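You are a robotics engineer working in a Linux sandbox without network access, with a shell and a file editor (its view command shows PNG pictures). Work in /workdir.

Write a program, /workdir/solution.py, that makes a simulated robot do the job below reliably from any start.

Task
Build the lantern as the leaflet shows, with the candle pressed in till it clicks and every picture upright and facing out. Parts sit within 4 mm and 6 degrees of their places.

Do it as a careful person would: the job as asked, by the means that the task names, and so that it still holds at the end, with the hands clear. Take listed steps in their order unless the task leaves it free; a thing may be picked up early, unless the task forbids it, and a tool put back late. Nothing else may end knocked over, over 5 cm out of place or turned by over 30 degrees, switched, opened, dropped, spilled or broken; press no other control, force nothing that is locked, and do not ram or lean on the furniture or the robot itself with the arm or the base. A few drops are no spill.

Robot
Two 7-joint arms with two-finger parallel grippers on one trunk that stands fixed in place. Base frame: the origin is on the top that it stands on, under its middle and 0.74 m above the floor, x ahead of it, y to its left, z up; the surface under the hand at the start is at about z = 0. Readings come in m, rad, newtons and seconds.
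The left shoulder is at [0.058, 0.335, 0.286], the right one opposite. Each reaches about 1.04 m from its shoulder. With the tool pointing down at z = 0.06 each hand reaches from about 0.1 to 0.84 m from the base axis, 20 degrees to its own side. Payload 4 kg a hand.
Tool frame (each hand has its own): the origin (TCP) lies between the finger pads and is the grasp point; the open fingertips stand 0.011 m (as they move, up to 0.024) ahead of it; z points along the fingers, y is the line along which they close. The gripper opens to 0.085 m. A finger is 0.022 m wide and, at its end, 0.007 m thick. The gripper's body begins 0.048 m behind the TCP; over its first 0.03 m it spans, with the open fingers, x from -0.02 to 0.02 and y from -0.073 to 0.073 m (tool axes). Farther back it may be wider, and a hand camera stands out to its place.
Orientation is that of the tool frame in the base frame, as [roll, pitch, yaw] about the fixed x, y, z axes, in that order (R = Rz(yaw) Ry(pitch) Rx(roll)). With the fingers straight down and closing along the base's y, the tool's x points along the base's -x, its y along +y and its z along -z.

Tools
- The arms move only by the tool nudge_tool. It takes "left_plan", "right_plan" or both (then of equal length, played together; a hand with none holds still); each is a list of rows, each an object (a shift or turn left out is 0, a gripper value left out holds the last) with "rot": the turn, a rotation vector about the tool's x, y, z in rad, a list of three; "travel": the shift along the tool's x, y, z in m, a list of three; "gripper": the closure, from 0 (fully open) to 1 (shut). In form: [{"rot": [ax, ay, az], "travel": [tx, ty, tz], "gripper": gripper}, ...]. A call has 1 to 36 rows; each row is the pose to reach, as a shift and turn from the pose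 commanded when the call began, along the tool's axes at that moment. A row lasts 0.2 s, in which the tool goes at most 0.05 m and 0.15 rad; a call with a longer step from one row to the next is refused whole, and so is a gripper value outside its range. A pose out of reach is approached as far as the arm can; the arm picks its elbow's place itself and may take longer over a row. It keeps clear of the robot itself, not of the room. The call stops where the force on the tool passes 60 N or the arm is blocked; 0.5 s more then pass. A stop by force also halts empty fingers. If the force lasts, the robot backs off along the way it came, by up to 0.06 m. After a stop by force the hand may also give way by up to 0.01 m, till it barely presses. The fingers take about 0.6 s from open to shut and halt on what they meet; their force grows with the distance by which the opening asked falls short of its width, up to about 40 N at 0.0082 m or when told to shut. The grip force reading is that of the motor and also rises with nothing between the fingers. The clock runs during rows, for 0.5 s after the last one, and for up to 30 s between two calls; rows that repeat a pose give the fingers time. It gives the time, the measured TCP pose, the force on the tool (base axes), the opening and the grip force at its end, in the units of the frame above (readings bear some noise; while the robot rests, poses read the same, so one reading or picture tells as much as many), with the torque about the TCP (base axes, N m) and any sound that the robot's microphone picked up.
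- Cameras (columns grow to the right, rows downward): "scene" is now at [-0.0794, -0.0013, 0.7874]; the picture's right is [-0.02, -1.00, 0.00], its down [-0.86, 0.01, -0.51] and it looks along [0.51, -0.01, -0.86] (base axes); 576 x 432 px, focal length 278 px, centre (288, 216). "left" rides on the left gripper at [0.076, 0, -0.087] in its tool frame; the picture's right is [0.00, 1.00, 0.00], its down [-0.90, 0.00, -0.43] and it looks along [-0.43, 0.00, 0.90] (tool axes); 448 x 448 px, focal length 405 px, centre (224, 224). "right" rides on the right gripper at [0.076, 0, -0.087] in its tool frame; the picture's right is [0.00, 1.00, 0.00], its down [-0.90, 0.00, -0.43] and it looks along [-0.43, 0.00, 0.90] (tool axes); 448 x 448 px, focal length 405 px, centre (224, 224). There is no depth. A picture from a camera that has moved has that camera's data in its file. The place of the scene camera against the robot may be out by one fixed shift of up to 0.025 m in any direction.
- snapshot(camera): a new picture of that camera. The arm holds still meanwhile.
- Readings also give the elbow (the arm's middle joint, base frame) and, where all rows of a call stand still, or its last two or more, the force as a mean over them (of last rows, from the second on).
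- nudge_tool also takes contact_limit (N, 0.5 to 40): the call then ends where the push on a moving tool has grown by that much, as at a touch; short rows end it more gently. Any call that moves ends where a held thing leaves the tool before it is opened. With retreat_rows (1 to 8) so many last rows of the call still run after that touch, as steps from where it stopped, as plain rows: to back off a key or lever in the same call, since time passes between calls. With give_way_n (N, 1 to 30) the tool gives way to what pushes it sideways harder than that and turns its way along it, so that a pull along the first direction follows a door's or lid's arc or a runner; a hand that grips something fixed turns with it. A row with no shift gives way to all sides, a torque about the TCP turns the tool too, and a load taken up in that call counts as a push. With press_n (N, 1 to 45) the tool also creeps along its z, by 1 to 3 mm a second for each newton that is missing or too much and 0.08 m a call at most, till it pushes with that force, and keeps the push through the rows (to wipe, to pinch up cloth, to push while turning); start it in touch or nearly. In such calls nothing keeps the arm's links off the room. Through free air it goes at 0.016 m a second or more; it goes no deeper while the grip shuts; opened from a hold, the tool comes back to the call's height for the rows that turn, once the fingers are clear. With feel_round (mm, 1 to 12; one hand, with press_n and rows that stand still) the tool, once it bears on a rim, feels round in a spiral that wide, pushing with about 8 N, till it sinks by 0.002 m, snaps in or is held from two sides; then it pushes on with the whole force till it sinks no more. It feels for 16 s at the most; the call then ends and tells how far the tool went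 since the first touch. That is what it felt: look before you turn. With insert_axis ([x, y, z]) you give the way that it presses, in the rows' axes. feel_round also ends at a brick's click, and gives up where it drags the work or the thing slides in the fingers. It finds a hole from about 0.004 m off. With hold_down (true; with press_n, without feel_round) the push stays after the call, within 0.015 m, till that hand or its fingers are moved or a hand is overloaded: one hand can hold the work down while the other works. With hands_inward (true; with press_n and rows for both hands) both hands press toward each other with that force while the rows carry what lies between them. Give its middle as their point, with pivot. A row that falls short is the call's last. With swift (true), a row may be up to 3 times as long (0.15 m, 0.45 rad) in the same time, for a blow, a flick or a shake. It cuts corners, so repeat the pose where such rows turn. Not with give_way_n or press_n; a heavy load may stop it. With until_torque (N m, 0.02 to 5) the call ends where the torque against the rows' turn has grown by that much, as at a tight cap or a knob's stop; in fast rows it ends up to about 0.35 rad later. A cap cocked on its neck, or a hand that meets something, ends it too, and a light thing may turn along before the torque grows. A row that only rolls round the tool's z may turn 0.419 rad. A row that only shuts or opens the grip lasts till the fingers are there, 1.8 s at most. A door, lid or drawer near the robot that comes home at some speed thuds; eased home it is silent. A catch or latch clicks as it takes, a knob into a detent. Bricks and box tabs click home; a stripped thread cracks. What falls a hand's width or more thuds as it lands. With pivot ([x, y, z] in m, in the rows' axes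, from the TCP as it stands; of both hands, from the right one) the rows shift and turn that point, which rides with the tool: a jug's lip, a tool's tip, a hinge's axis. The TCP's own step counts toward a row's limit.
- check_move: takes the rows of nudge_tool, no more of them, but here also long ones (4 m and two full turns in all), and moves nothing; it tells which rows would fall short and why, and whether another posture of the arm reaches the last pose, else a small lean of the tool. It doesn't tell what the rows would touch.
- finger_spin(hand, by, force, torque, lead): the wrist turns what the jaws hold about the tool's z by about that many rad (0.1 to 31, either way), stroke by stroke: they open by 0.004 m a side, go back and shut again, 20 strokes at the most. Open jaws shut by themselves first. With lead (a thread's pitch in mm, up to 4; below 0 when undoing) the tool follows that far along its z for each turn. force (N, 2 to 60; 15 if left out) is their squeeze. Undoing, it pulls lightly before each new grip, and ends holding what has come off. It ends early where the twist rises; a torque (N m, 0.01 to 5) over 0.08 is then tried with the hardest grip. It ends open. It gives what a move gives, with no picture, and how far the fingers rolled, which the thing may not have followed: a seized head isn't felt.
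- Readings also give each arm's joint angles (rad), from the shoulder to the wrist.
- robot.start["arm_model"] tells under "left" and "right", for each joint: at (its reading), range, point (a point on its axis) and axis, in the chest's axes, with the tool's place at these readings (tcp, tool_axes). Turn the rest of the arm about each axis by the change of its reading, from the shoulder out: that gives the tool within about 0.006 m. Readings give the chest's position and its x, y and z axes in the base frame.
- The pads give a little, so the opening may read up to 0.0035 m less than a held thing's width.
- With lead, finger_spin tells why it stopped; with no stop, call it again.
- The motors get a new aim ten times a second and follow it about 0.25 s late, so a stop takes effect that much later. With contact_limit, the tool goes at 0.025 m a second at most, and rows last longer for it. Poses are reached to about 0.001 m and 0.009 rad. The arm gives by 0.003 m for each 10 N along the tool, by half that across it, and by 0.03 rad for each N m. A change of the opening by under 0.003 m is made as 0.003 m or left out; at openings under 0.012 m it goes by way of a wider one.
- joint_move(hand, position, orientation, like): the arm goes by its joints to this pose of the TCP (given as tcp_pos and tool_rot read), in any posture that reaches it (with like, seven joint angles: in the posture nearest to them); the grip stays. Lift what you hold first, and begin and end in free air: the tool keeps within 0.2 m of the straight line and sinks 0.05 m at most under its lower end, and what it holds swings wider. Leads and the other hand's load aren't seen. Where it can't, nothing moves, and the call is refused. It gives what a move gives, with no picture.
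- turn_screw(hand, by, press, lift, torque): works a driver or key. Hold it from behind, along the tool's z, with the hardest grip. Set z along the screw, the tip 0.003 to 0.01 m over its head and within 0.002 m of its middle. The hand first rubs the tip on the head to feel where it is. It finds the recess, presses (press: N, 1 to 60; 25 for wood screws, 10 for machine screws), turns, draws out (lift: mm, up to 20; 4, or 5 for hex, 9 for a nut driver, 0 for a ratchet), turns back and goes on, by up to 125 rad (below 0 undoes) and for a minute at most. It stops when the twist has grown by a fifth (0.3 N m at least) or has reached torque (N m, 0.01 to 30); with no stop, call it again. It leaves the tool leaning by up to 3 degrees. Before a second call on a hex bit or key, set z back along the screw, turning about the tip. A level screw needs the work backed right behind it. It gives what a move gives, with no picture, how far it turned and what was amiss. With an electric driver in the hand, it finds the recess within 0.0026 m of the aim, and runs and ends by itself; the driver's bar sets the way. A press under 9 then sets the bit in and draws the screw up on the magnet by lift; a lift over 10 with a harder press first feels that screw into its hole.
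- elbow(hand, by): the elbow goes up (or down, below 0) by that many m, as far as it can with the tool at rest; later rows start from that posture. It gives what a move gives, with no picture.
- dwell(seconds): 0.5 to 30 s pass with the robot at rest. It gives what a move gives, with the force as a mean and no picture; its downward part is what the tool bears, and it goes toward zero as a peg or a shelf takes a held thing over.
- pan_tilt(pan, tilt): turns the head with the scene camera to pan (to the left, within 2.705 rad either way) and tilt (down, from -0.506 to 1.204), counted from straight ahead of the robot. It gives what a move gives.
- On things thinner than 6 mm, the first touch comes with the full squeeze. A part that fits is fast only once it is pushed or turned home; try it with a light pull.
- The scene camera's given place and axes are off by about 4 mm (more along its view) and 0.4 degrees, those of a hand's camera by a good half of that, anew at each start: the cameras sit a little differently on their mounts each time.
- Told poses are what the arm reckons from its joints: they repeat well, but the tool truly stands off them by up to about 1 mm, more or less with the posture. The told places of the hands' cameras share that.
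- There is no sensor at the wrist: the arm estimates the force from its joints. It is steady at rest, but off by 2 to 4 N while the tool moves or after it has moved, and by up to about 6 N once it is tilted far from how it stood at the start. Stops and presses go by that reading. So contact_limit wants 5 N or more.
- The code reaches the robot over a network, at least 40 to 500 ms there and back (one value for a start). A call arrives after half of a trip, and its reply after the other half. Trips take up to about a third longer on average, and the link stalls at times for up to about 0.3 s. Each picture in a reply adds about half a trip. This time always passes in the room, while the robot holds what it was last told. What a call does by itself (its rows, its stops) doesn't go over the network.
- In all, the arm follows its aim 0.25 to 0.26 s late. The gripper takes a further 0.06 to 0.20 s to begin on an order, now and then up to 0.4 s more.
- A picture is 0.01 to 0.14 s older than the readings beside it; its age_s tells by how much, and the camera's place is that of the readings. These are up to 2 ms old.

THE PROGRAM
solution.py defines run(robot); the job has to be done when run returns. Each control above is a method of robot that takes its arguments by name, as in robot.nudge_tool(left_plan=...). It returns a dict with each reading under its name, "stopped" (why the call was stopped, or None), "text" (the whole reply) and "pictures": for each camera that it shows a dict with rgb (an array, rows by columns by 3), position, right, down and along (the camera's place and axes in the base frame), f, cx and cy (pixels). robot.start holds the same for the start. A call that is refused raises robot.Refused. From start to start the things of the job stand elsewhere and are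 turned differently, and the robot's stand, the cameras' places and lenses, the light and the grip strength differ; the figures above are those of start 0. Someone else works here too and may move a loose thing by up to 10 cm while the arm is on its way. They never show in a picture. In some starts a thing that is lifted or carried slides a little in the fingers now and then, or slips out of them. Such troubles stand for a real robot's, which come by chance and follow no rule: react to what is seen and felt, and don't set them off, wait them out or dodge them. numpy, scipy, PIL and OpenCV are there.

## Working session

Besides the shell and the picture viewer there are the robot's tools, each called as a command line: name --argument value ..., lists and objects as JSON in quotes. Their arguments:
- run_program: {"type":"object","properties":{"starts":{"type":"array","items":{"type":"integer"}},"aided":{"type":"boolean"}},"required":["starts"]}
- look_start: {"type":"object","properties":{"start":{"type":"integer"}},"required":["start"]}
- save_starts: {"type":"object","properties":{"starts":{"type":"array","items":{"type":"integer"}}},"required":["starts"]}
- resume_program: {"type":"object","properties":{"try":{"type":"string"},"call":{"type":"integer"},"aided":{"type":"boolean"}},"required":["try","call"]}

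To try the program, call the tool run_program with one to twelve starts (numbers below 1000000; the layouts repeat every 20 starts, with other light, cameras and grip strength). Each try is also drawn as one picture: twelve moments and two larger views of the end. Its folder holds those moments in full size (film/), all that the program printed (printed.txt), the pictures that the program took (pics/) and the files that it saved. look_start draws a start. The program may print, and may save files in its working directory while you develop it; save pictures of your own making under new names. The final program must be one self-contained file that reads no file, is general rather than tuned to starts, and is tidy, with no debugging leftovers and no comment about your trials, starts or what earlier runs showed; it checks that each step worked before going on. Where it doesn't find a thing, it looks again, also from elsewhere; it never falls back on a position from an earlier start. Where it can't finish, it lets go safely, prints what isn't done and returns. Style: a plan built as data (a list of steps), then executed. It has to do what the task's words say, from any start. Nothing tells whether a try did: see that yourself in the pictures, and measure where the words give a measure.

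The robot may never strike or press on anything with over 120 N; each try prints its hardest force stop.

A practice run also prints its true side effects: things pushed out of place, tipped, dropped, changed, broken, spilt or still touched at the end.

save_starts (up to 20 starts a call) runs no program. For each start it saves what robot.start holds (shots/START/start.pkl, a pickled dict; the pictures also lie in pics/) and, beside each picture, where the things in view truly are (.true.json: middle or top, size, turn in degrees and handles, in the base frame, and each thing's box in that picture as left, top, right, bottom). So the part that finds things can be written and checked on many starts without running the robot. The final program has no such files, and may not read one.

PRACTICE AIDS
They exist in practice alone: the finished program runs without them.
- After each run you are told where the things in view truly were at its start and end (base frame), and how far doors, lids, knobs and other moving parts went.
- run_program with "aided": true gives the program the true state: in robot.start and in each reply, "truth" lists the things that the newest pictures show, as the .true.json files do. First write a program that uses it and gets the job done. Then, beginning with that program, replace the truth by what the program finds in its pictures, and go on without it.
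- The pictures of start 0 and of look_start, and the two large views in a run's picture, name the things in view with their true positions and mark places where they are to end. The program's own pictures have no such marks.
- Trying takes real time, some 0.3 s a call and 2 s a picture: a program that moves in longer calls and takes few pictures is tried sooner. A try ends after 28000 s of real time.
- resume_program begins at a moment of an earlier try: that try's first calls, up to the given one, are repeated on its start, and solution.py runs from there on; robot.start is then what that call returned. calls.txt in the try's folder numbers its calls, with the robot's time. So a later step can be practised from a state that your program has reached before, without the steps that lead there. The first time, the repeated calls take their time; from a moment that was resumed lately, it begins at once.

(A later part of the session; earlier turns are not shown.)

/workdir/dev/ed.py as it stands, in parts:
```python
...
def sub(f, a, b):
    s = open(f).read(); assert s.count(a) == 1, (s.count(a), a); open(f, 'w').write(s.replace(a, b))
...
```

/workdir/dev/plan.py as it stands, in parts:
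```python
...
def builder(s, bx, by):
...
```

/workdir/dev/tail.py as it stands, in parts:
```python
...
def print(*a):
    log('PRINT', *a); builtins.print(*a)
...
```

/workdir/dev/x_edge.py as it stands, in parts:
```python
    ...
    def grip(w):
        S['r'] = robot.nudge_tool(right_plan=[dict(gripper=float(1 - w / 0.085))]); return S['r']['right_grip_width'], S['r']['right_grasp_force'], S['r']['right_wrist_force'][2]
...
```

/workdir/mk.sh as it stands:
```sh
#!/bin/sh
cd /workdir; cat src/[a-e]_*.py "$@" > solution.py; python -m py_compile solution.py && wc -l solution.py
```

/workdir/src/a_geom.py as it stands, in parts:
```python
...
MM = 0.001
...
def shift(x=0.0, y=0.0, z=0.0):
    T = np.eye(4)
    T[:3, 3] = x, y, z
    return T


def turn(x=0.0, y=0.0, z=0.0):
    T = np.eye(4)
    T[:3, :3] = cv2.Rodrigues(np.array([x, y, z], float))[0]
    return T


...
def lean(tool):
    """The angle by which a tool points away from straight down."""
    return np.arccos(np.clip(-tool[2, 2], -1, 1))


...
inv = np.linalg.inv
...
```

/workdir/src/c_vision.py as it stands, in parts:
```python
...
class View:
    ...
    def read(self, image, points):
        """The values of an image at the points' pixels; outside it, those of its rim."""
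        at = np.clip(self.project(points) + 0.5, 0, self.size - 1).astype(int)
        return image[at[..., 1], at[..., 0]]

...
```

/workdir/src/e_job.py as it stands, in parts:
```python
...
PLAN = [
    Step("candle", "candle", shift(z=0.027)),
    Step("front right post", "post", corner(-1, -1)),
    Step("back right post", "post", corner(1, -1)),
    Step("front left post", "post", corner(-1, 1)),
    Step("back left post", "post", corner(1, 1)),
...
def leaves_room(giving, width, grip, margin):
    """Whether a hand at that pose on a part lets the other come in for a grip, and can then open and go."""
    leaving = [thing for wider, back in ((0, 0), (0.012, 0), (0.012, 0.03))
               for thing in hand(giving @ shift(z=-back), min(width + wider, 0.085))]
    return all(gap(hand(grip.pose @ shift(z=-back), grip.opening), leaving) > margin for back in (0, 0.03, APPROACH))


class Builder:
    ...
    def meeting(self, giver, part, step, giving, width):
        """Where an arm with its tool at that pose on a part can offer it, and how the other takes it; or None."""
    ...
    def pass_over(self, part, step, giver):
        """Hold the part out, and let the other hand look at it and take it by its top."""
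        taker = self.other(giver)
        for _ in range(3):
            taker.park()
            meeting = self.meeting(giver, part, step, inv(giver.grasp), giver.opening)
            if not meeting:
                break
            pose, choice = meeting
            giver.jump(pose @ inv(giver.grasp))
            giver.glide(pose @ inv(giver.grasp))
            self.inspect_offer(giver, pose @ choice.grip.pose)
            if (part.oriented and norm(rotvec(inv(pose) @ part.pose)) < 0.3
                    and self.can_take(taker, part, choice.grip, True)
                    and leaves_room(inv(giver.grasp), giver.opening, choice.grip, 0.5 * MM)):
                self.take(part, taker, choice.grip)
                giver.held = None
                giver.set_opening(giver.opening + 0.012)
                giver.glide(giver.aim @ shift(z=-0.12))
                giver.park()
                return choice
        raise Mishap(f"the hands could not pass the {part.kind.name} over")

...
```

```bash
cd /workdir && cat src/c_vision.py; cat dev/ed.py; cat tmp/g3.py
```

```text
# ---------------------------------------------------------------- seeing

class View:
    """One picture. With an arm, it takes that arm's camera correction and is partly hidden by its fingers."""

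    def __init__(self, picture, arm=None):
        axes = np.array([picture[k] for k in ("right", "down", "along")]).T
        self.told = shift(*picture["position"]) @ turn(*rotvec(axes))
        self.arm = arm
        self.fingers = [fingers(arm.tool, arm.opening)] if arm else []
        self.f, self.centre = picture["f"], np.array([picture["cx"], picture["cy"]]) - 0.5
        rgb = cv2.GaussianBlur(np.asarray(picture["rgb"], np.float32), (0, 0), 0.8)
        self.size = np.array(rgb.shape[1::-1])
        self.contrast = rgb @ np.float32([[0.3, 1.5, 0], [0.4, -1.5, 0.7], [0.3, 0, -0.7]])
        log = np.log(rgb + 8)
        tone = np.array([log[..., 0] - log[..., 1], log[..., 2] - log[..., 1], log.mean(2)])
        board = tone[0] < np.percentile(tone[0], 2) + 0.12
        red, blue, self.light = tone - np.median(tone[:, board], axis=1)[:, None, None]
        green = red < 0.1
        brown = ~green & (self.light < np.minimum(4 * red - 1.35, 0.35))
        glare = (red > 0.25) & (blue > -0.05) & (self.light < 0.45)
        self.colours = dict(green=green, brown=brown | glare, white=~green & ~brown & (red - blue < 0.28))

    @property
    def camera(self):
        return self.told @ self.arm.mount if self.arm else self.told

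    def pixels(self, seen):
        """The pixels of points given in the camera's frame."""
        return self.f * seen[..., :2] / np.maximum(seen[..., 2:], 1e-3) + self.centre

    def project(self, points):
        return self.pixels(apply(inv(self.camera), points))

    def ground(self, pixels, height):
        """Where the sight lines through the pixels meet a level plane."""
        rays = np.c_[(pixels - self.centre) / self.f, np.ones(len(pixels))] @ self.camera[:3, :3].T
        return self.camera[:3, 3] + rays * (height - self.camera[2, 3]) / rays[:, 2:]

    def read(self, image, points):
        """The values of an image at the points' pixels; outside it, those of its rim."""
        at = np.clip(self.project(points) + 0.5, 0, self.size - 1).astype(int)
        return image[at[..., 1], at[..., 0]]

    def cover(self, things):
        """The pixels that the things may take up."""
        mask = np.zeros(self.light.shape, np.uint8)
        for thing in things:
            for corners in thing.shape.corners:
                seen = apply(inv(self.camera) @ thing.pose, corners)
                if seen[:, 2].max() > 0.01:
                    outline = self.pixels(seen[seen[:, 2] > 0.01]).clip(-4000, 4000)
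                    cv2.fillConvexPoly(mask, cv2.convexHull(np.int32(outline.round())), 1)
        return cv2.dilate(mask, np.ones((7, 7), np.uint8)) > 0

    def stray_edges(self, things):
        """The pixels close to edges that the things do not account for."""
        contrast = cv2.morphologyEx(self.light, cv2.MORPH_GRADIENT, np.ones((5, 5), np.uint8))
        known = np.zeros(self.light.shape, np.uint8)
        columns, rows = np.int32(self.project(self.samples(things, [])[0]).round()).T
        known[rows, columns] = 1
        return (contrast > 0.25) & (cv2.dilate(known, np.ones((9, 9), np.uint8)) == 0)

    def evidence(self, colour, others):
        """1 where something new has that colour, -1 where nothing has, 0 where that can't be told."""
        alike = [thing for thing in others if thing.colour == colour]
        image = np.where(self.colours[colour], 1.0, np.where(self.cover(others), 0.0, -1.0))
        image[self.cover(alike)] = 0
        smooth = [thing for thing in alike if thing.shape in (BASE, ROOF)]
        if smooth:
            image[self.cover(smooth) & self.stray_edges(others) & self.colours[colour]] = 1
        image[self.cover(self.fingers + [thing for thing in alike if thing not in smooth])] = 0
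        image = cv2.GaussianBlur(np.float32(image), (0, 0), 1.0)
        image[[0, -1]] = image[:, [0, -1]] = 0
        return image

    def free(self, points, others):
        """Which points lie in the picture and behind none of the others."""
        at = self.project(points)
        free = (at > 4).all(1) & (at < self.size - 5).all(1)
        for other in self.fingers + list(others):
            local = inv(other.pose)
            free[free] = ~other.shape.hides(apply(local, self.camera[:3, 3]), apply(local, points[free]))
        return free

    def samples(self, things, others):
        """The points and runs of the things' edges that this picture should show."""
        points, runs = [], []
        for thing in things:
            shape = thing.shape
            sight = (inv(thing.pose) @ self.camera)[:3, 3] - shape.points
            outline = (sight * shape.left).sum(1) * (sight * shape.right).sum(1) < 0
            points.append(apply(thing.pose, shape.points[outline]))
            runs.append(shape.runs[outline] @ thing.pose[:3, :3].T)
        points, runs = np.vstack(points), np.vstack(runs)
        free = self.free(points, [*things, *others])
        return points[free], runs[free]

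    def match(self, points, runs, M, reach):
        """Find the picture's edge beside each sample; M takes the samples into the camera's frame."""
        at = self.pixels(apply(M, points))
        run = self.pixels(apply(M, points + runs)) - at
        length = norm(run) + 1e-9
        across = run[:, ::-1] * [1, -1] / length[:, None]
        steps = np.arange(-reach - 1, reach + 1.1, 0.5)
        tracks = [np.float32((at + s * run)[:, None] + steps[:, None] * across[:, None]) for s in (-0.3, 0.0, 0.3)]
        profile = np.mean([cv2.remap(self.contrast, track, None, cv2.INTER_CUBIC, borderMode=cv2.BORDER_REPLICATE)
                           for track in tracks], axis=0)
        slope = norm(profile[:, 2:] - profile[:, :-2])
        before, here, after, steps = slope[:, :-2], slope[:, 1:-1], slope[:, 2:], steps[2:-2]
        merit = np.sqrt(here) * ((here >= before) & (here > after)) * np.exp(-(steps / reach) ** 2)
        best = np.arange(len(at)), merit.argmax(1)
        before, here, after = before[best], here[best], after[best]
        offset = steps[best[1]] + 0.25 * (after - before) / np.maximum(2 * here - before - after, 1e-6)
        length = np.minimum(length, 4.0) / 4
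        weight = (merit[best] > 0) * np.clip((here - 2) / 6, 0, 1) * length
        return at + np.clip(offset, -reach, reach)[:, None] * across, across, weight, length


def adjust(things, views, others, to_camera, spread, reaches):
    """Find the numbers x, expected within spread, that lay the things' edges on those of the pictures.

    to_camera(x, view) takes the things into that camera's frame. Also gives the share of edges found.
    """
    spread = np.array(spread, float)
    x = np.zeros(len(spread))
    used = [(view, *view.samples(things, others)) for view in views]
    used = [entry for entry in used if len(entry[1]) >= 20]
    if not used:
        return x, 0.0
    for reach in reaches:
        found = [view.match(points, runs, to_camera(x * spread, view), reach) for view, points, runs in used]
        target, across, weight, length = map(np.concatenate, zip(*found))

        def miss(x):
            at = [view.pixels(apply(to_camera(x * spread, view), points)) for view, points, _ in used]
            return ((np.vstack(at) - target) * across).sum(1)

        error = miss(x)
        slopes = np.stack([miss(x + 0.01 * unit) - error for unit in np.eye(len(x))], 1) / 0.01
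        step = np.zeros(len(x))
        for scale in np.geomspace(reach / 2, 0.5 + reach / 10, 6):
            trust = weight / (1 + ((error + slopes @ step) / scale) ** 2)
            step = -np.linalg.solve(slopes.T * trust @ slopes + np.eye(len(x)), slopes.T @ (trust * error) + x)
        x += step
    return x * spread, float(weight @ np.exp(-miss(x) ** 2) / length.sum())


def fit(things, views, others, frame, spread, reaches=(5, 3, 2, 2)):
    """The move that lays the things, as one body, on the pictures, and the share of their edges found.

    spread holds the doubt in shift along and turn about the axes of frame.
    """
    back = inv(frame)
    x, share = adjust(things, views, others, lambda x, view: inv(view.camera) @ frame @ twist(x) @ back,
                      spread, reaches)
    return frame @ twist(x) @ back, share


def grid(centre, radius, depth=0.0):
    """Points 5 mm apart round a centre, that far to the sides and that far up and down."""
    axes = [np.arange(-half, half + MM, 0.005) for half in (radius, radius, depth)]
    return centre + np.stack(np.meshgrid(*axes), -1).reshape(-1, 3)


@lru_cache(maxsize=None)
def probes(shape):
    """Points just inside a shape's surface, and points just outside it."""
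    rng = np.random.default_rng(0)
    points = rng.uniform(shape.skin.min(0) - 7 * MM, shape.skin.max(0) + 7 * MM, (20000, 3))
    distance = shape.distance(points)
    return points[(distance < 0) & (distance > -4 * MM)][:100], points[(distance > 3 * MM) & (distance < 7 * MM)][:100]


def search(kind, views, others, spots, standing):
    """Likely poses of a part with its middle near one of the spots, best first, by its colour in the pictures."""
    rng = np.random.default_rng(0)
    shape = kind.shape
    maps = [(view, view.evidence(kind.colour, others)) for view in views]

    def merit(R, t):
        inside, outside = (points @ R.as_matrix().transpose(0, 2, 1) + t[:, None]
                           for points in np.subtract(probes(shape), shape.middle))
        total = sum(view.read(image, inside).mean(1) - 0.5 * view.read(image, outside).clip(0).mean(1)
                    for view, image in maps)
        return total - len(maps) * np.maximum(0, -inside[..., 2].min(1)) / 0.01

    if standing:
        spots = spots * [1, 1, 0] + [0, 0, BOARD_TOP + shape.middle[2]]
    votes = np.array([view.read(cv2.dilate(image, np.ones((5, 5))), spots) for view, image in maps])
    spots = spots[(votes.min(0) > -0.5) & ((votes > 0.5).sum(0) >= min(2, len(maps)))]
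    if not len(spots):
        return []
    count = min(40000, 60 * len(spots))
    t = spots[rng.integers(len(spots), size=count)]
    R = Rotation.from_rotvec(rng.uniform(-PI, PI, (count, 1)) * [0, 0, 1])
    if not standing:
        tips = np.where(rng.random((count, 1)) < 0.5, rng.choice(QUARTERS, (count, 1)), rng.uniform(0, PI, (count, 1)))
        spins = np.where(rng.random((count, 1)) < 0.6, 0.0, rng.uniform(-PI, PI, (count, 1)))
        R = R * Rotation.from_rotvec(tips * [0, 1, 0]) * Rotation.from_rotvec(spins * [0, 0, 1])
    scores = np.concatenate([merit(R[i:i + 2000], t[i:i + 2000]) for i in range(0, count, 2000)])
    chosen = []
    for i in np.argsort(-scores)[:5000]:
        if len(chosen) < 60 and (norm(t[chosen] - t[i]) < 0.03).sum() < (3 if standing else 12):
            chosen.append(i)
    R, t, scores = R[chosen], t[chosen], scores[chosen]
    free = np.array([[1, 1, 0], [0, 0, 1]]) if standing else np.ones((2, 3))
    for size in np.geomspace(0.006, 0.0004, 150):
        moves = rng.normal(0, size, (2, len(t), 3)) * free[:, None] * (rng.random((2, len(t), 3)) < 0.5)
        R2, t2 = Rotation.from_rotvec(moves[1] * 30) * R, t + moves[0]
        scores2 = merit(R2, t2)
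        better = scores2 > scores
        R = Rotation.from_quat(np.where(better[:, None], R2.as_quat(), R.as_quat()))
        t, scores = np.where(better[:, None], t2, t), np.maximum(scores, scores2)
    return [shift(*t[i]) @ turn(*R[int(i)].as_rotvec()) @ shift(*-shape.middle)
            for i in np.argsort(-scores) if scores[i] > 0.15]


def shows_holes(pose, view):
    """Whether a view shows the four dark post holes of a base at that pose."""
    holes = np.array([[x, y, 26] for x in (-HOLE, HOLE) for y in (-HOLE, HOLE)]) * MM
    dark = view.read(cv2.erode(view.light, np.ones((7, 7))), apply(pose, holes))
    return np.median(view.read(view.light, apply(pose, holes * [0.65, 0.65, 1])) - dark) > 0.6


def motif_score(pose, view, others):
    """How well a view shows the motif, upright, on the x face of a panel at that pose: up to 1."""
    eye = (inv(pose) @ view.camera)[:3, 3] - PANEL.middle
    y, z = np.mgrid[-31:32:2, 15:80:2].reshape(2, -1)
    points = apply(pose, np.c_[np.full(len(y), 1.5), y, z] * MM)
    free = view.free(points, others)
    if eye[0] < 0.15 * norm(eye) or free.mean() < 0.4:
        return 0.0
    y, z = y[free], z[free]
    shading = np.linalg.qr(np.c_[y ** 0, y, z, z * z, z ** 3])[0]
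    inks = [MOTIF[z + dz, y + dy + 40] for dy in (-2, 0, 2) for dz in (-3, 0, 3)]
    seen, *inks = (v - shading @ (shading.T @ v) for v in (-view.read(view.light, points[free]), *inks))
    return max(seen @ ink / norm(ink) for ink in inks) / np.hypot(norm(seen), 0.02 * np.sqrt(len(y)))


def read_picture(pose, views, others, least=0.52):
    """A panel's pose with its picture upright on its x face, or None if the picture isn't seen."""
    ways = [pose @ flip @ turn(z=a) for flip in (np.eye(4), shift(z=0.088) @ turn(x=PI)) for a in (0, PI)]
    scores = [max((motif_score(way, view, others) for view in views), default=0.0) for way in ways]
    return ways[np.argmax(scores)] if max(scores) > least else None
A, M, V, R, J, T = 'src/a_geom.py', 'src/b_models.py', 'src/c_vision.py', 'src/d_arm.py', 'src/e_job.py', 'dev/tail.py'
def sub(f, a, b):
    s = open(f).read(); assert s.count(a) == 1, (s.count(a), a); open(f, 'w').write(s.replace(a, b))
def swap(f, start, end, new):
    """replace from start (inclusive) up to end (exclusive)"""
    s = open(f).read(); assert s.count(start) == 1, (s.count(start), start); i = s.index(start); j = s.index(end, i + 1) if end else len(s)
    open(f, 'w').write(s[:i] + new + s[j:])
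exec(open('/workdir/dev/plan.py').read().split("if __name__")[0])
for s, bx, by in ((0, .345, -.04), (1, .345, .01), (3, .345, -.14), (6, .345, -.09), (5, .295, -.04)):
    b = builder(s, bx, by); out = []
    for step in PLAN:
        part = min((p for p in b.loose if p.kind.name == step.kind), key=lambda p: (p.lost, norm(p.middle - b.base.middle)))
        if step.kind == 'panel':
            c = b.choose(part, step)
            out.append(f"({part.pose[0,3]:.2f},{part.pose[1,3]:.2f}) {c.arm.name[0]} c{c.grip.cost:.1f} l{lean(c.grip.pose):.2f} tcp{np.round(c.grip.pose[1:3,3]*1000)}")
        b.loose.remove(part); b.built.append(Thing(part.shape, b.base.pose @ step.seat, part.colour))
    print(bx, by, ' | '.join(out))
```

```bash
cd /workdir && cat > tmp/h1.py <<'EOF'
exec(open('/workdir/dev/plan.py').read().split("if __name__")[0])
b = builder(6, .345, -.09)
part = next(p for p in b.loose if p.kind.name == 'candle')
giver = b.arms[1]
for gp in (shift(.012,0,.018) @ turn(-2.221, 0, 2.221), shift(.012,0,.018) @ turn(0,-1.571,0)):
    tops = sorted((g for g in part.kind.grips if lean(g.pose) < 0.45), key=lambda g: g.cost + 3 * lean(g.pose))
    for w in (0.038, 0.0368):
      for d in (shift(), shift(x=0.0005), shift(x=-0.0005), shift(z=0.0005), shift(z=-0.0005)):
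        print(w, d[:3,3], [sum(leaves_room(gp @ d, w, g, m * MM) for g in tops[:150]) for m in (4, 3, 2)], bool(b.meeting(giver, part, PLAN[0], gp @ d, w)))
EOF
python tmp/h1.py
```

```text
0.038 [0. 0. 0.] [2, 2, 4] True
0.038 [0.001 0.    0.   ] [2, 2, 4] True
0.038 [-0.001  0.     0.   ] [2, 2, 4] True
0.038 [0.    0.    0.001] [2, 2, 4] True
0.038 [ 0.     0.    -0.001] [2, 2, 4] True
0.0368 [0. 0. 0.] [0, 2, 4] False
0.0368 [0.001 0.    0.   ] [0, 2, 4] False
0.0368 [-0.001  0.     0.   ] [0, 2, 4] False
0.0368 [0.    0.    0.001] [0, 2, 4] False
0.0368 [ 0.     0.    -0.001] [0, 2, 4] False
0.038 [0. 0. 0.] [2, 2, 4] True
0.038 [0.001 0.    0.   ] [2, 2, 4] True
0.038 [-0.001  0.     0.   ] [2, 2, 4] True
0.038 [0.    0.    0.001] [2, 2, 4] True
0.038 [ 0.     0.    -0.001] [2, 2, 4] True
0.0368 [0. 0. 0.] [0, 2, 4] False
0.0368 [0.001 0.    0.   ] [0, 2, 4] False
0.0368 [-0.001  0.     0.   ] [0, 2, 4] False
0.0368 [0.    0.    0.001] [0, 2, 4] False
0.0368 [ 0.     0.    -0.001] [0, 2, 4] False
```

```bash
cd /workdir && python - <<'EOF'
exec(open('dev/ed.py').read())
sub(J, "meeting = self.meeting(giver, part, step, inv(giver.grasp), giver.opening)", "meeting = self.meeting(giver, part, step, inv(giver.grasp), giver.grip.width)")
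EOF
python dev/plan.py; python tmp/g3.py; ./mk.sh dev/tail.py; cat dev/lg.sh
```

```text
0.345 -0.04 19 can(0.26,0.10) l 0.00 1.6>2.4 | pos(0.27,0.23) l 0.00 3.1>3.1 | pos(0.39,0.23) l 0.00 3.1>-0.0 | pos(0.27,0.30) l 0.12 3.1>1.6 | pos(0.39,0.30) l 0.00 3.1>1.6 | pan(0.39,-0.20) r 0.03 -1.6>1.6 | pan(0.26,-0.20) r 0.03 -1.6>3.1 | pan(0.39,-0.33) r 0.03 -1.6>-0.0 | pan(0.26,-0.33) r 0.40 1.6>1.6 | roo(0.41,0.12) l 0.00 3.1>1.6
0.345 0.01 12 can(0.26,0.15) l 0.00 3.1>2.4 | pos(0.27,0.28) l 0.12 3.1>3.1 | pos(0.39,0.28) l 0.00 3.1>-0.0 | pos(0.27,0.35) l 0.12 3.1>1.6 | pos(0.39,0.35) l 0.00 3.1>1.6 | pan(0.39,-0.15) r 0.03 -1.6>1.6 | pan(0.26,-0.15) r 0.03 -1.6>3.1 | pan(0.39,-0.28) r 0.03 -1.6>-0.0 | pan(0.26,-0.28) r 0.12 -1.6>-1.6 | roo(0.41,0.17) l 0.00 3.1>1.6
0.345 -0.14 10 can(0.26,0.00) l 0.00 1.6>2.4 | pos(0.27,0.12) l 0.00 3.1>3.1 | pos(0.39,0.12) l 0.00 3.1>-0.0 | pos(0.27,0.20) l 0.00 3.1>1.6 | pos(0.39,0.20) l 0.00 3.1>1.6 | pan(0.39,-0.30) r 0.03 -1.6>1.6 | pan(0.26,-0.30) r 0.25 1.6>0.0 | pan(0.39,-0.43) r 0.03 1.6>-3.1 | pan(0.26,-0.43) r 0.03 -1.6>-1.6 | roo(0.41,0.02) l 0.00 3.1>1.6
0.345 -0.09 6 can(0.26,0.05) l 0.00 1.6>2.4 | pos(0.27,0.18) l 0.00 3.1>3.1 | pos(0.39,0.18) l 0.00 3.1>-0.0 | pos(0.27,0.25) l 0.00 3.1>1.6 | pos(0.39,0.25) l 0.00 3.1>1.6 | pan(0.39,-0.25) r 0.03 -1.6>1.6 | pan(0.26,-0.25) r 0.03 -1.6>3.1 | pan(0.39,-0.38) r 0.03 1.6>-3.1 | pan(0.26,-0.38) r 0.12 1.6>1.6 | roo(0.41,0.07) l 0.00 3.1>1.6
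0.295 -0.04 37 can(0.21,0.10) l 0.00 1.6>2.4 | pos(0.22,0.23) l 0.12 3.1>3.1 | pos(0.34,0.23) l 0.00 3.1>-0.0 | pos(0.22,0.30) l 0.25 3.1>1.6 | pos(0.34,0.30) l 0.00 3.1>1.6 | pan(0.34,-0.20) r 0.03 -1.6>1.6 | pan(0.21,-0.20) l 0.03 1.6>-0.0 | pan(0.34,-0.33) r 0.03 -1.6>-0.0 | pan(0.21,-0.33) l 0.12 1.6>1.6 | roo(0.36,0.12) l 0.00 3.1>1.6
0.345 -0.04 (0.39,-0.20) r c0.0 l0.00 tcp[-0. 62.] | (0.26,-0.20) r c0.0 l0.00 tcp[-0. 62.] | (0.39,-0.33) r c0.0 l0.00 tcp[-0. 62.] | (0.26,-0.33) r c0.0 l0.40 tcp[ 2. 62.]
0.345 0.01 (0.39,-0.15) r c0.0 l0.00 tcp[-0. 62.] | (0.26,-0.15) r c0.0 l0.00 tcp[-0. 62.] | (0.39,-0.28) r c0.0 l0.00 tcp[-0. 62.] | (0.26,-0.28) r c0.8 l0.12 tcp[-0. 78.]
0.345 -0.14 (0.39,-0.30) r c0.0 l0.00 tcp[-0. 62.] | (0.26,-0.30) r c0.0 l0.25 tcp[-1. 62.] | (0.39,-0.43) r c0.0 l0.00 tcp[ 0. 62.] | (0.26,-0.43) r c0.0 l0.00 tcp[-0. 62.]
0.345 -0.09 (0.39,-0.25) r c0.0 l0.00 tcp[-0. 62.] | (0.26,-0.25) r c0.8 l0.00 tcp[-0. 78.] | (0.39,-0.38) r c0.0 l0.00 tcp[ 0. 62.] | (0.26,-0.38) r c0.8 l0.12 tcp[ 0. 78.]
0.295 -0.04 (0.34,-0.20) r c0.0 l0.00 tcp[-0. 62.] | (0.21,-0.20) l c0.0 l0.00 tcp[ 0. 62.] | (0.34,-0.33) r c0.0 l0.00 tcp[-0. 62.] | (0.21,-0.33) l c0.0 l0.12 tcp[-0. 62.]
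1717 solution.py
#!/bin/sh
# filtered log
grep -v "grasp\|  base\|part \|calib\|motif\|force on the tool\|seat \|set \|take .*glean 0.0 \|STEP\|framed True\|board\|heard: snap" /workdir/runs/$1*/log.txt | sed 's/the commanded pose is now the measured one//; s/true-est/t-e/; s/  */ /g' | cut -c1-${2:-190}
```

run_program --starts '[140,141,145,146,163,152]'

```text
start 140: the program ran to its end; ended at 557 s after 298 calls; force stops 0; side effects: none; picture: runs/035_start140/film.png
truly, at the start (base frame, m): grooved post middle [0.275, 0.225, 0.062], turned -90.0 degrees; grooved post middle [0.275, 0.3, 0.062], turned -90.0 degrees; grooved post middle [0.395, 0.225, 0.062], turned -90.0 degrees; grooved post middle [0.395, 0.3, 0.062], turned -90.0 degrees; picture panel middle [0.266, -0.2, 0.052], turned -90.0 degrees; picture panel middle [0.267, -0.325, 0.052], turned -90.0 degrees; picture panel middle [0.396, -0.2, 0.052], turned -90.0 degrees; picture panel middle [0.397, -0.325, 0.052], turned -90.0 degrees; lantern roof middle [0.415, 0.12, 0.042], turned -90.0 degrees; electric candle middle [0.26, 0.1, 0.035], turned -90.0 degrees; lantern leaflet middle [0.633, -0.043, 0.133], turned -89.0 degrees; lantern base middle [0.335, -0.04, 0.025], turned -90.0 degrees; lantern kit board middle [0.345, -0.04, 0.013], turned -90.0 degrees
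truly, at the end (base frame, m): grooved post middle [0.293, 0.002, 0.07], turned -180.0 degrees; grooved post middle [0.293, -0.082, 0.07], turned -90.0 degrees; picture panel middle [0.293, -0.04, 0.078], turned -90.0 degrees; lantern roof middle [0.335, -0.04, 0.15], turned 179.0 degrees; lantern base middle [0.335, -0.04, 0.025], turned -90.0 degrees; lantern kit board middle [0.345, -0.04, 0.013], turned -90.0 degrees; lantern leaflet middle [0.633, -0.043, 0.133], turned -89.0 degrees
The lantern is built.

start 141: the program ran to its end; ended at 628 s after 290 calls; force stops 0; side effects: none; picture: runs/035_start141/film.png
truly, at the start (base frame, m): grooved post middle [0.275, 0.275, 0.062], turned -90.0 degrees; grooved post middle [0.275, 0.35, 0.062], turned -90.0 degrees; grooved post middle [0.395, 0.275, 0.062], turned -90.0 degrees; grooved post middle [0.395, 0.35, 0.062], turned -90.0 degrees; picture panel middle [0.266, -0.15, 0.052], turned -90.0 degrees; picture panel middle [0.266, -0.275, 0.052], turned -90.0 degrees; picture panel middle [0.396, -0.15, 0.052], turned -90.0 degrees; picture panel middle [0.396, -0.275, 0.052], turned -90.0 degrees; lantern roof middle [0.415, 0.17, 0.042], turned -90.0 degrees; electric candle middle [0.26, 0.15, 0.035], turned -90.0 degrees; lantern leaflet middle [0.633, -0.027, 0.133], turned -90.0 degrees; lantern base middle [0.335, 0.01, 0.025], turned -90.0 degrees; lantern kit board middle [0.345, 0.01, 0.013], turned -90.0 degrees
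truly, at the end (base frame, m): grooved post middle [0.293, -0.032, 0.07], turned -90.0 degrees; grooved post middle [0.293, 0.052, 0.07], turned -180.0 degrees; picture panel middle [0.293, 0.01, 0.078], turned -90.0 degrees; lantern roof middle [0.336, 0.008, 0.15], turned -180.0 degrees; lantern base middle [0.335, 0.01, 0.025], turned -90.0 degrees; lantern kit board middle [0.345, 0.01, 0.013], turned -90.0 degrees; lantern leaflet middle [0.633, -0.027, 0.133], turned -90.0 degrees
The lantern is built.

start 145: the program ran to its end; ended at 653 s after 304 calls; force stops 0; side effects: none; picture: runs/035_start145/film.png
truly, at the start (base frame, m): grooved post middle [0.225, 0.225, 0.062], turned -90.0 degrees; grooved post middle [0.225, 0.3, 0.062], turned -90.0 degrees; grooved post middle [0.345, 0.225, 0.062], turned -90.0 degrees; grooved post middle [0.345, 0.3, 0.062], turned -90.0 degrees; picture panel middle [0.216, -0.2, 0.052], turned -90.0 degrees; picture panel middle [0.216, -0.325, 0.052], turned -90.0 degrees; picture panel middle [0.346, -0.2, 0.052], turned -90.0 degrees; picture panel middle [0.346, -0.325, 0.052], turned -90.0 degrees; lantern roof middle [0.365, 0.12, 0.042], turned -90.0 degrees; electric candle middle [0.21, 0.1, 0.035], turned -90.0 degrees; lantern leaflet middle [0.559, -0.098, 0.133], turned -90.0 degrees; lantern base middle [0.285, -0.04, 0.025], turned -90.0 degrees; lantern kit board middle [0.295, -0.04, 0.013], turned -90.0 degrees
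truly, at the end (base frame, m): grooved post middle [0.243, -0.082, 0.07], turned -90.0 degrees; grooved post middle [0.243, 0.002, 0.07], turned -180.0 degrees; picture panel middle [0.244, -0.04, 0.078], turned -90.0 degrees; lantern roof middle [0.285, -0.04, 0.15], turned -90.0 degrees; lantern base middle [0.285, -0.04, 0.025], turned -90.0 degrees; lantern kit board middle [0.295, -0.04, 0.013], turned -90.0 degrees
roof: the roof is not where it was.
The lantern is built.

start 146: the program ran to its end; ended at 839 s after 372 calls; force stops 0; side effects: none; picture: runs/035_start146/film.png
truly, at the start (base frame, m): grooved post middle [0.275, 0.175, 0.062], turned -90.0 degrees; grooved post middle [0.275, 0.25, 0.062], turned -90.0 degrees; grooved post middle [0.395, 0.175, 0.062], turned -90.0 degrees; grooved post middle [0.395, 0.25, 0.062], turned -90.0 degrees; picture panel middle [0.267, -0.25, 0.052], turned -90.0 degrees; picture panel middle [0.267, -0.375, 0.052], turned -90.0 degrees; picture panel middle [0.397, -0.25, 0.052], turned -90.0 degrees; picture panel middle [0.397, -0.375, 0.052], turned -90.0 degrees; lantern roof middle [0.415, 0.07, 0.042], turned -90.0 degrees; electric candle middle [0.26, 0.05, 0.035], turned -90.0 degrees; lantern leaflet middle [0.627, -0.153, 0.133], turned -93.0 degrees; lantern base middle [0.335, -0.09, 0.025], turned -90.0 degrees; lantern kit board middle [0.345, -0.09, 0.013], turned -90.0 degrees
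truly, at the end (base frame, m): grooved post middle [0.293, -0.048, 0.07], turned 180.0 degrees; grooved post middle [0.293, -0.132, 0.07], turned -90.0 degrees; picture panel middle [0.292, -0.09, 0.078], turned -90.0 degrees; lantern roof middle [0.334, -0.09, 0.15], turned -180.0 degrees
right panel: the panel slipped out of the right hand.
The lantern is built.

start 163: the program ran to its end; ended at 724 s after 306 calls; force stops 0; side effects: none; picture: runs/035_start163/film.png
truly, at the start (base frame, m): grooved post middle [0.275, 0.125, 0.062], turned -90.0 degrees; grooved post middle [0.275, 0.2, 0.062], turned -90.0 degrees; grooved post middle [0.395, 0.125, 0.062], turned -90.0 degrees; grooved post middle [0.395, 0.2, 0.062], turned -90.0 degrees; picture panel middle [0.267, -0.3, 0.052], turned -90.0 degrees; picture panel middle [0.267, -0.425, 0.052], turned -90.0 degrees; picture panel middle [0.397, -0.3, 0.052], turned -90.0 degrees; picture panel middle [0.397, -0.425, 0.052], turned -90.0 degrees; lantern roof middle [0.415, 0.02, 0.042], turned -90.0 degrees; electric candle middle [0.26, 0.0, 0.035], turned -90.0 degrees; lantern leaflet middle [0.638, -0.144, 0.133], turned -90.0 degrees; lantern base middle [0.335, -0.14, 0.025], turned -90.0 degrees; lantern kit board middle [0.345, -0.14, 0.013], turned -90.0 degrees
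truly, at the end (base frame, m): grooved post middle [0.293, -0.182, 0.07], turned -90.0 degrees; grooved post middle [0.293, -0.098, 0.07], turned -180.0 degrees; picture panel middle [0.293, -0.14, 0.078], turned -90.0 degrees; lantern roof middle [0.334, -0.14, 0.15], turned -180.0 degrees
The lantern is built.

start 152: the program ran to its end; ended at 557 s after 299 calls; force stops 0; side effects: none; picture: runs/035_start152/film.png
truly, at the start (base frame, m): grooved post middle [0.275, 0.175, 0.062], turned -90.0 degrees; grooved post middle [0.275, 0.25, 0.062], turned -90.0 degrees; grooved post middle [0.395, 0.175, 0.062], turned -90.0 degrees; grooved post middle [0.395, 0.25, 0.062], turned -90.0 degrees; picture panel middle [0.267, -0.25, 0.052], turned -90.0 degrees; picture panel middle [0.267, -0.375, 0.052], turned -90.0 degrees; picture panel middle [0.397, -0.25, 0.052], turned -90.0 degrees; picture panel middle [0.397, -0.375, 0.052], turned -90.0 degrees; lantern roof middle [0.415, 0.07, 0.042], turned -90.0 degrees; electric candle middle [0.26, 0.05, 0.035], turned -90.0 degrees; lantern leaflet middle [0.625, -0.09, 0.133], turned -90.0 degrees; lantern base middle [0.335, -0.09, 0.025], turned -90.0 degrees; lantern kit board middle [0.345, -0.09, 0.013], turned -90.0 degrees
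truly, at the end (base frame, m): grooved post middle [0.293, -0.048, 0.07], turned -180.0 degrees; grooved post middle [0.293, -0.132, 0.07], turned -90.0 degrees; picture panel middle [0.294, -0.09, 0.078], turned -90.0 degrees; lantern roof middle [0.335, -0.089, 0.15], turned -180.0 degrees; lantern base middle [0.335, -0.09, 0.025], turned -90.0 degrees
The lantern is built.
```

```bash
cd /workdir; grep -c LEANT runs/035*/log.txt; grep -h LEANT runs/035*/log.txt | cut -c1-250; for s in 140 141 145 146 163 152; do echo == $s; sh dev/lg.sh 035_start$s; done
```

```text
runs/035_start140/log.txt:0
runs/035_start141/log.txt:0
runs/035_start145/log.txt:0
runs/035_start146/log.txt:0
runs/035_start152/log.txt:0
runs/035_start163/log.txt:0
== 140
 270.2 take post left 032 0.86 head -3.14 lean 0.12 glean 0.12 w 0.016 33.2 [275.3 300.4 7.9] r[-0.003 -0.001 1.574] 
 493.4 take panel right 061 0.85 head -1.57 lean 0.4 glean 0.4 w 0.0028 27.4 [ 265.1 -325.5 8.3] r[0.004 0.002 3.14 ] 
 553.0 PRINT The lantern is built.
 556.7 real 695
== 141
 244.6 take post left 026 0.88 head -3.14 lean 0.12 glean 0.12 w 0.0159 33.5 [274.6 276.7 8.1] r[ 0.004 -0.001 0.007] 
 330.7 take post left 036 0.89 head -3.14 lean 0.12 glean 0.12 w 0.0159 32.4 [274.2 351.2 8. ] r[ 0.002 -0.002 0.003] 
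 529.9 choose right cost 0.8 [-0. -0.5 78. ] r[-2.16 2.16 0.13] w 0.003 2
 548.9 take panel right 061 0.83 head -1.57 lean 0.12 glean 0.12 w 0.0027 28.0 [ 266.4 -275. 8.2] r[-0.053 0.004 -3.14 ] 
 623.3 PRINT The lantern is built.
 627.4 real 775
== 145
 237.2 take post left 027 0.88 head 3.14 lean 0.12 glean 0.12 w 0.016 23.3 [226.7 224.7 7.8] r[-0.004 0.002 3.139] 
 331.2 take post left 037 0.89 head 3.13 lean 0.25 glean 0.25 w 0.016 22.8 [226.6 299.9 7.9] r[-0.006 0.003 3.136] 
 519.6 take panel left 057 0.88 head 1.57 lean 0.13 glean 0.12 w 0.0029 18.1 [ 215.6 -326. 8.1] r[0.053 0.002 3.139] 
 549.8 PRINT roof: the roof is not where it was.
 601.2 polish 068 3 0.76 [ 0.2 -0. -0.2] r[ 0.001 -0. 0. ]
 601.2 polish 068 3 0.76 [0. 0. 0.] r[-0. -0. 0.]
 601.2 found roof 068 0.78 [304.8 138.5 7.9] r[ 0. -0.004 -1.603] up [-0. 0. 1.] x [-0.03 -1. 0. ] True 62
 648.9 PRINT The lantern is built.
 652.8 real 823
== 146
 445.0 take panel right 049 0.73 head -1.57 lean 0.12 glean 0.12 w 0.0027 29.5 [ 263.5 -249.5 8.3] r[ 0.05 -0.003 3.138] 
 485.0 nudge_tool stopped in row 4 (right hand): the held thing left the tool; []
 485.0 PRINT right panel: the panel slipped out of the right hand.
 541.2 polish 060 3 0.86 [ 0.7 -0.2 -0.3] r[-0.001 0.003 -0.006]
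 541.2 polish 060 3 0.86 [0. 0. 0.] r[ 0. -0.001 0. ]
 541.2 found panel 060 0.89 [ 300.5 -374.6 9.4] r[ 0.005 1.561 -0.001] up [ 1. -0. 0.01] x [ 0.01 0. -1. ] False 73
 541.2 choose right pass cost 2.87 [-10.7 0. 44. ] r[ 2.221 -0. 2.221] w 0.075 1
 574.5 take panel right 061 0.95 head 3.14 lean 0.01 glean 1.57 w 0.0744 20.3 [ 300.6 -374.3 9.2] r[ 0.006 1.565 -0.002] 
 600.7 polish 065 4 0.59 [-0.9 0.5 0.9] r[-0.003 0.005 0.003]
 628.1 REFUSED joint_move was refused: it found no way there; nothing moved [0.38, 0.05063020125658674, 0.32]
 628.1 REFUSED joint_move was refused: it found no way there; nothing moved [0.38, 0.05063020125658674, 0.32]
 650.2 polish 071 4 0.79 [ 0.3 0.5 -0.8] r[ 0. -0.001 0.005]
 762.0 take panel right 079 0.68 head 1.56 lean 0.25 glean 0.25 w 0.0027 29.4 [ 264.2 -375.1 8.4] r[0.067 0.003 3.137] 
 834.6 PRINT The lantern is built.
 838.9 real 1007
== 163
 518.1 take panel right 051 0.87 head 1.57 lean 0.26 glean 0.25 w 0.0029 25.8 [ 264.7 -300. 8. ] r[0.053 0.005 3.14 ] 
 636.6 take panel right 063 0.71 head 1.57 lean 0.12 glean 0.12 w 0.0029 25.8 [ 264.3 -425.4 8.4] r[0.059 0.007 3.14 ] 
 718.8 PRINT The lantern is built.
 723.6 real 857
== 152
 387.7 choose right cost 0.8 [-0. -0. 78.] r[-2.221 2.221 0. ] w 0.003 1
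 470.9 choose right cost 0.8 [-0. 0.5 78. ] r[ 2.16 2.16 -0.13] w 0.003 5
 484.8 take panel right 062 0.88 head 1.57 lean 0.13 glean 0.12 w 0.0029 30.0 [ 266.2 -375.2 8.3] r[0.056 0.004 3.141] 
 553.1 PRINT The lantern is built.
 556.8 real 729
```

View /workdir/runs/035_start140/film.png

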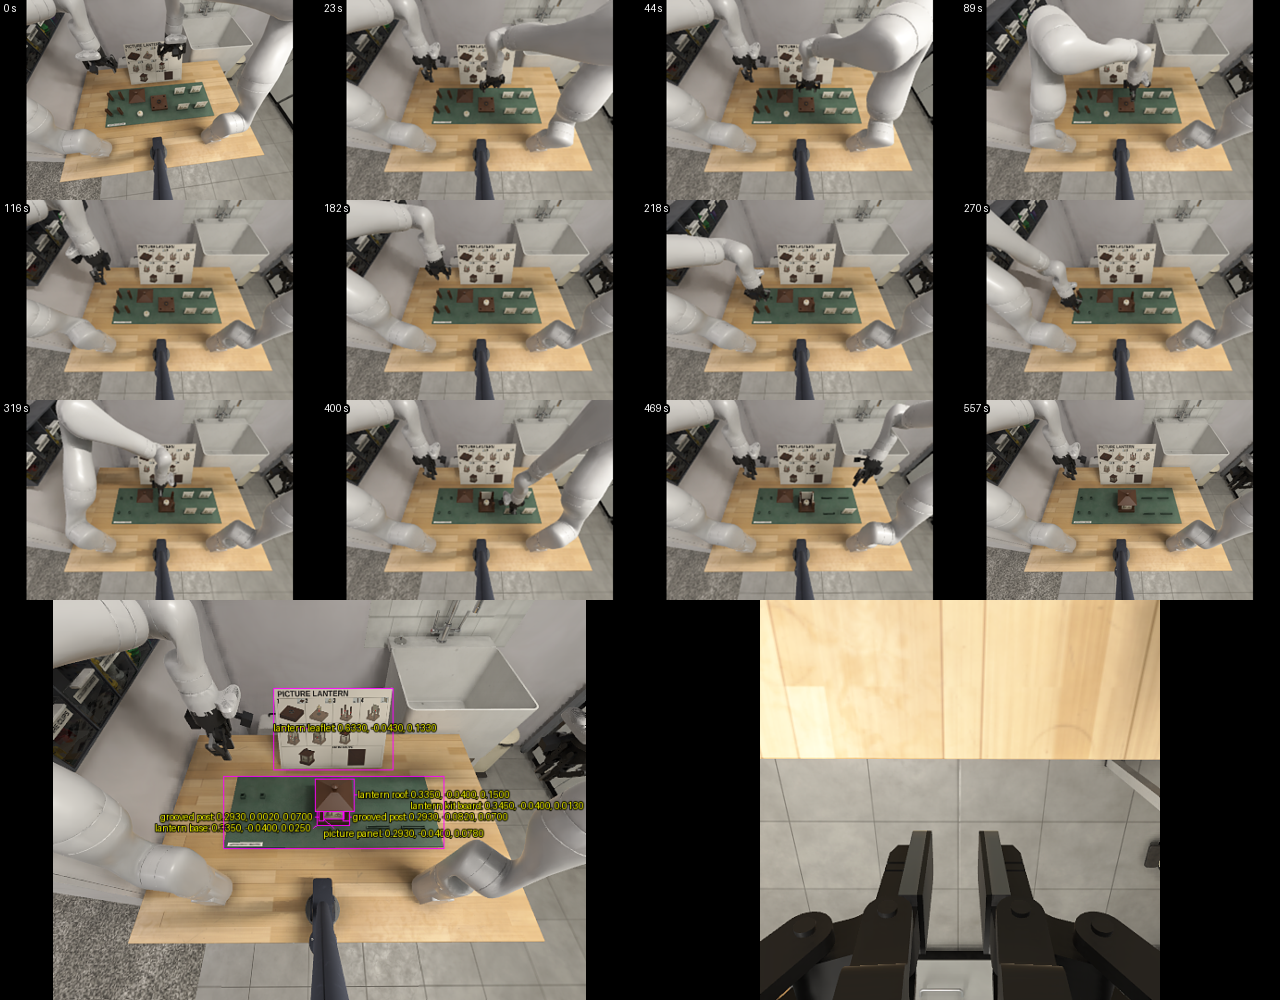

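```bash
cd /workdir && ./mk.sh && cp solution.py tmp/solution_036.py && grep -n "open(\|pickle\|truth\|dev only\|TODO\|start [0-9]" solution.py; awk 'length>120' solution.py | wc -l; python -m pyflakes solution.py 2>&1 | head; md5sum solution.py
```

```text
1627 solution.py
0
python3.13: No module named pyflakes
47f63e8c8c70255d3dd87dd1c75deac0  solution.py
```

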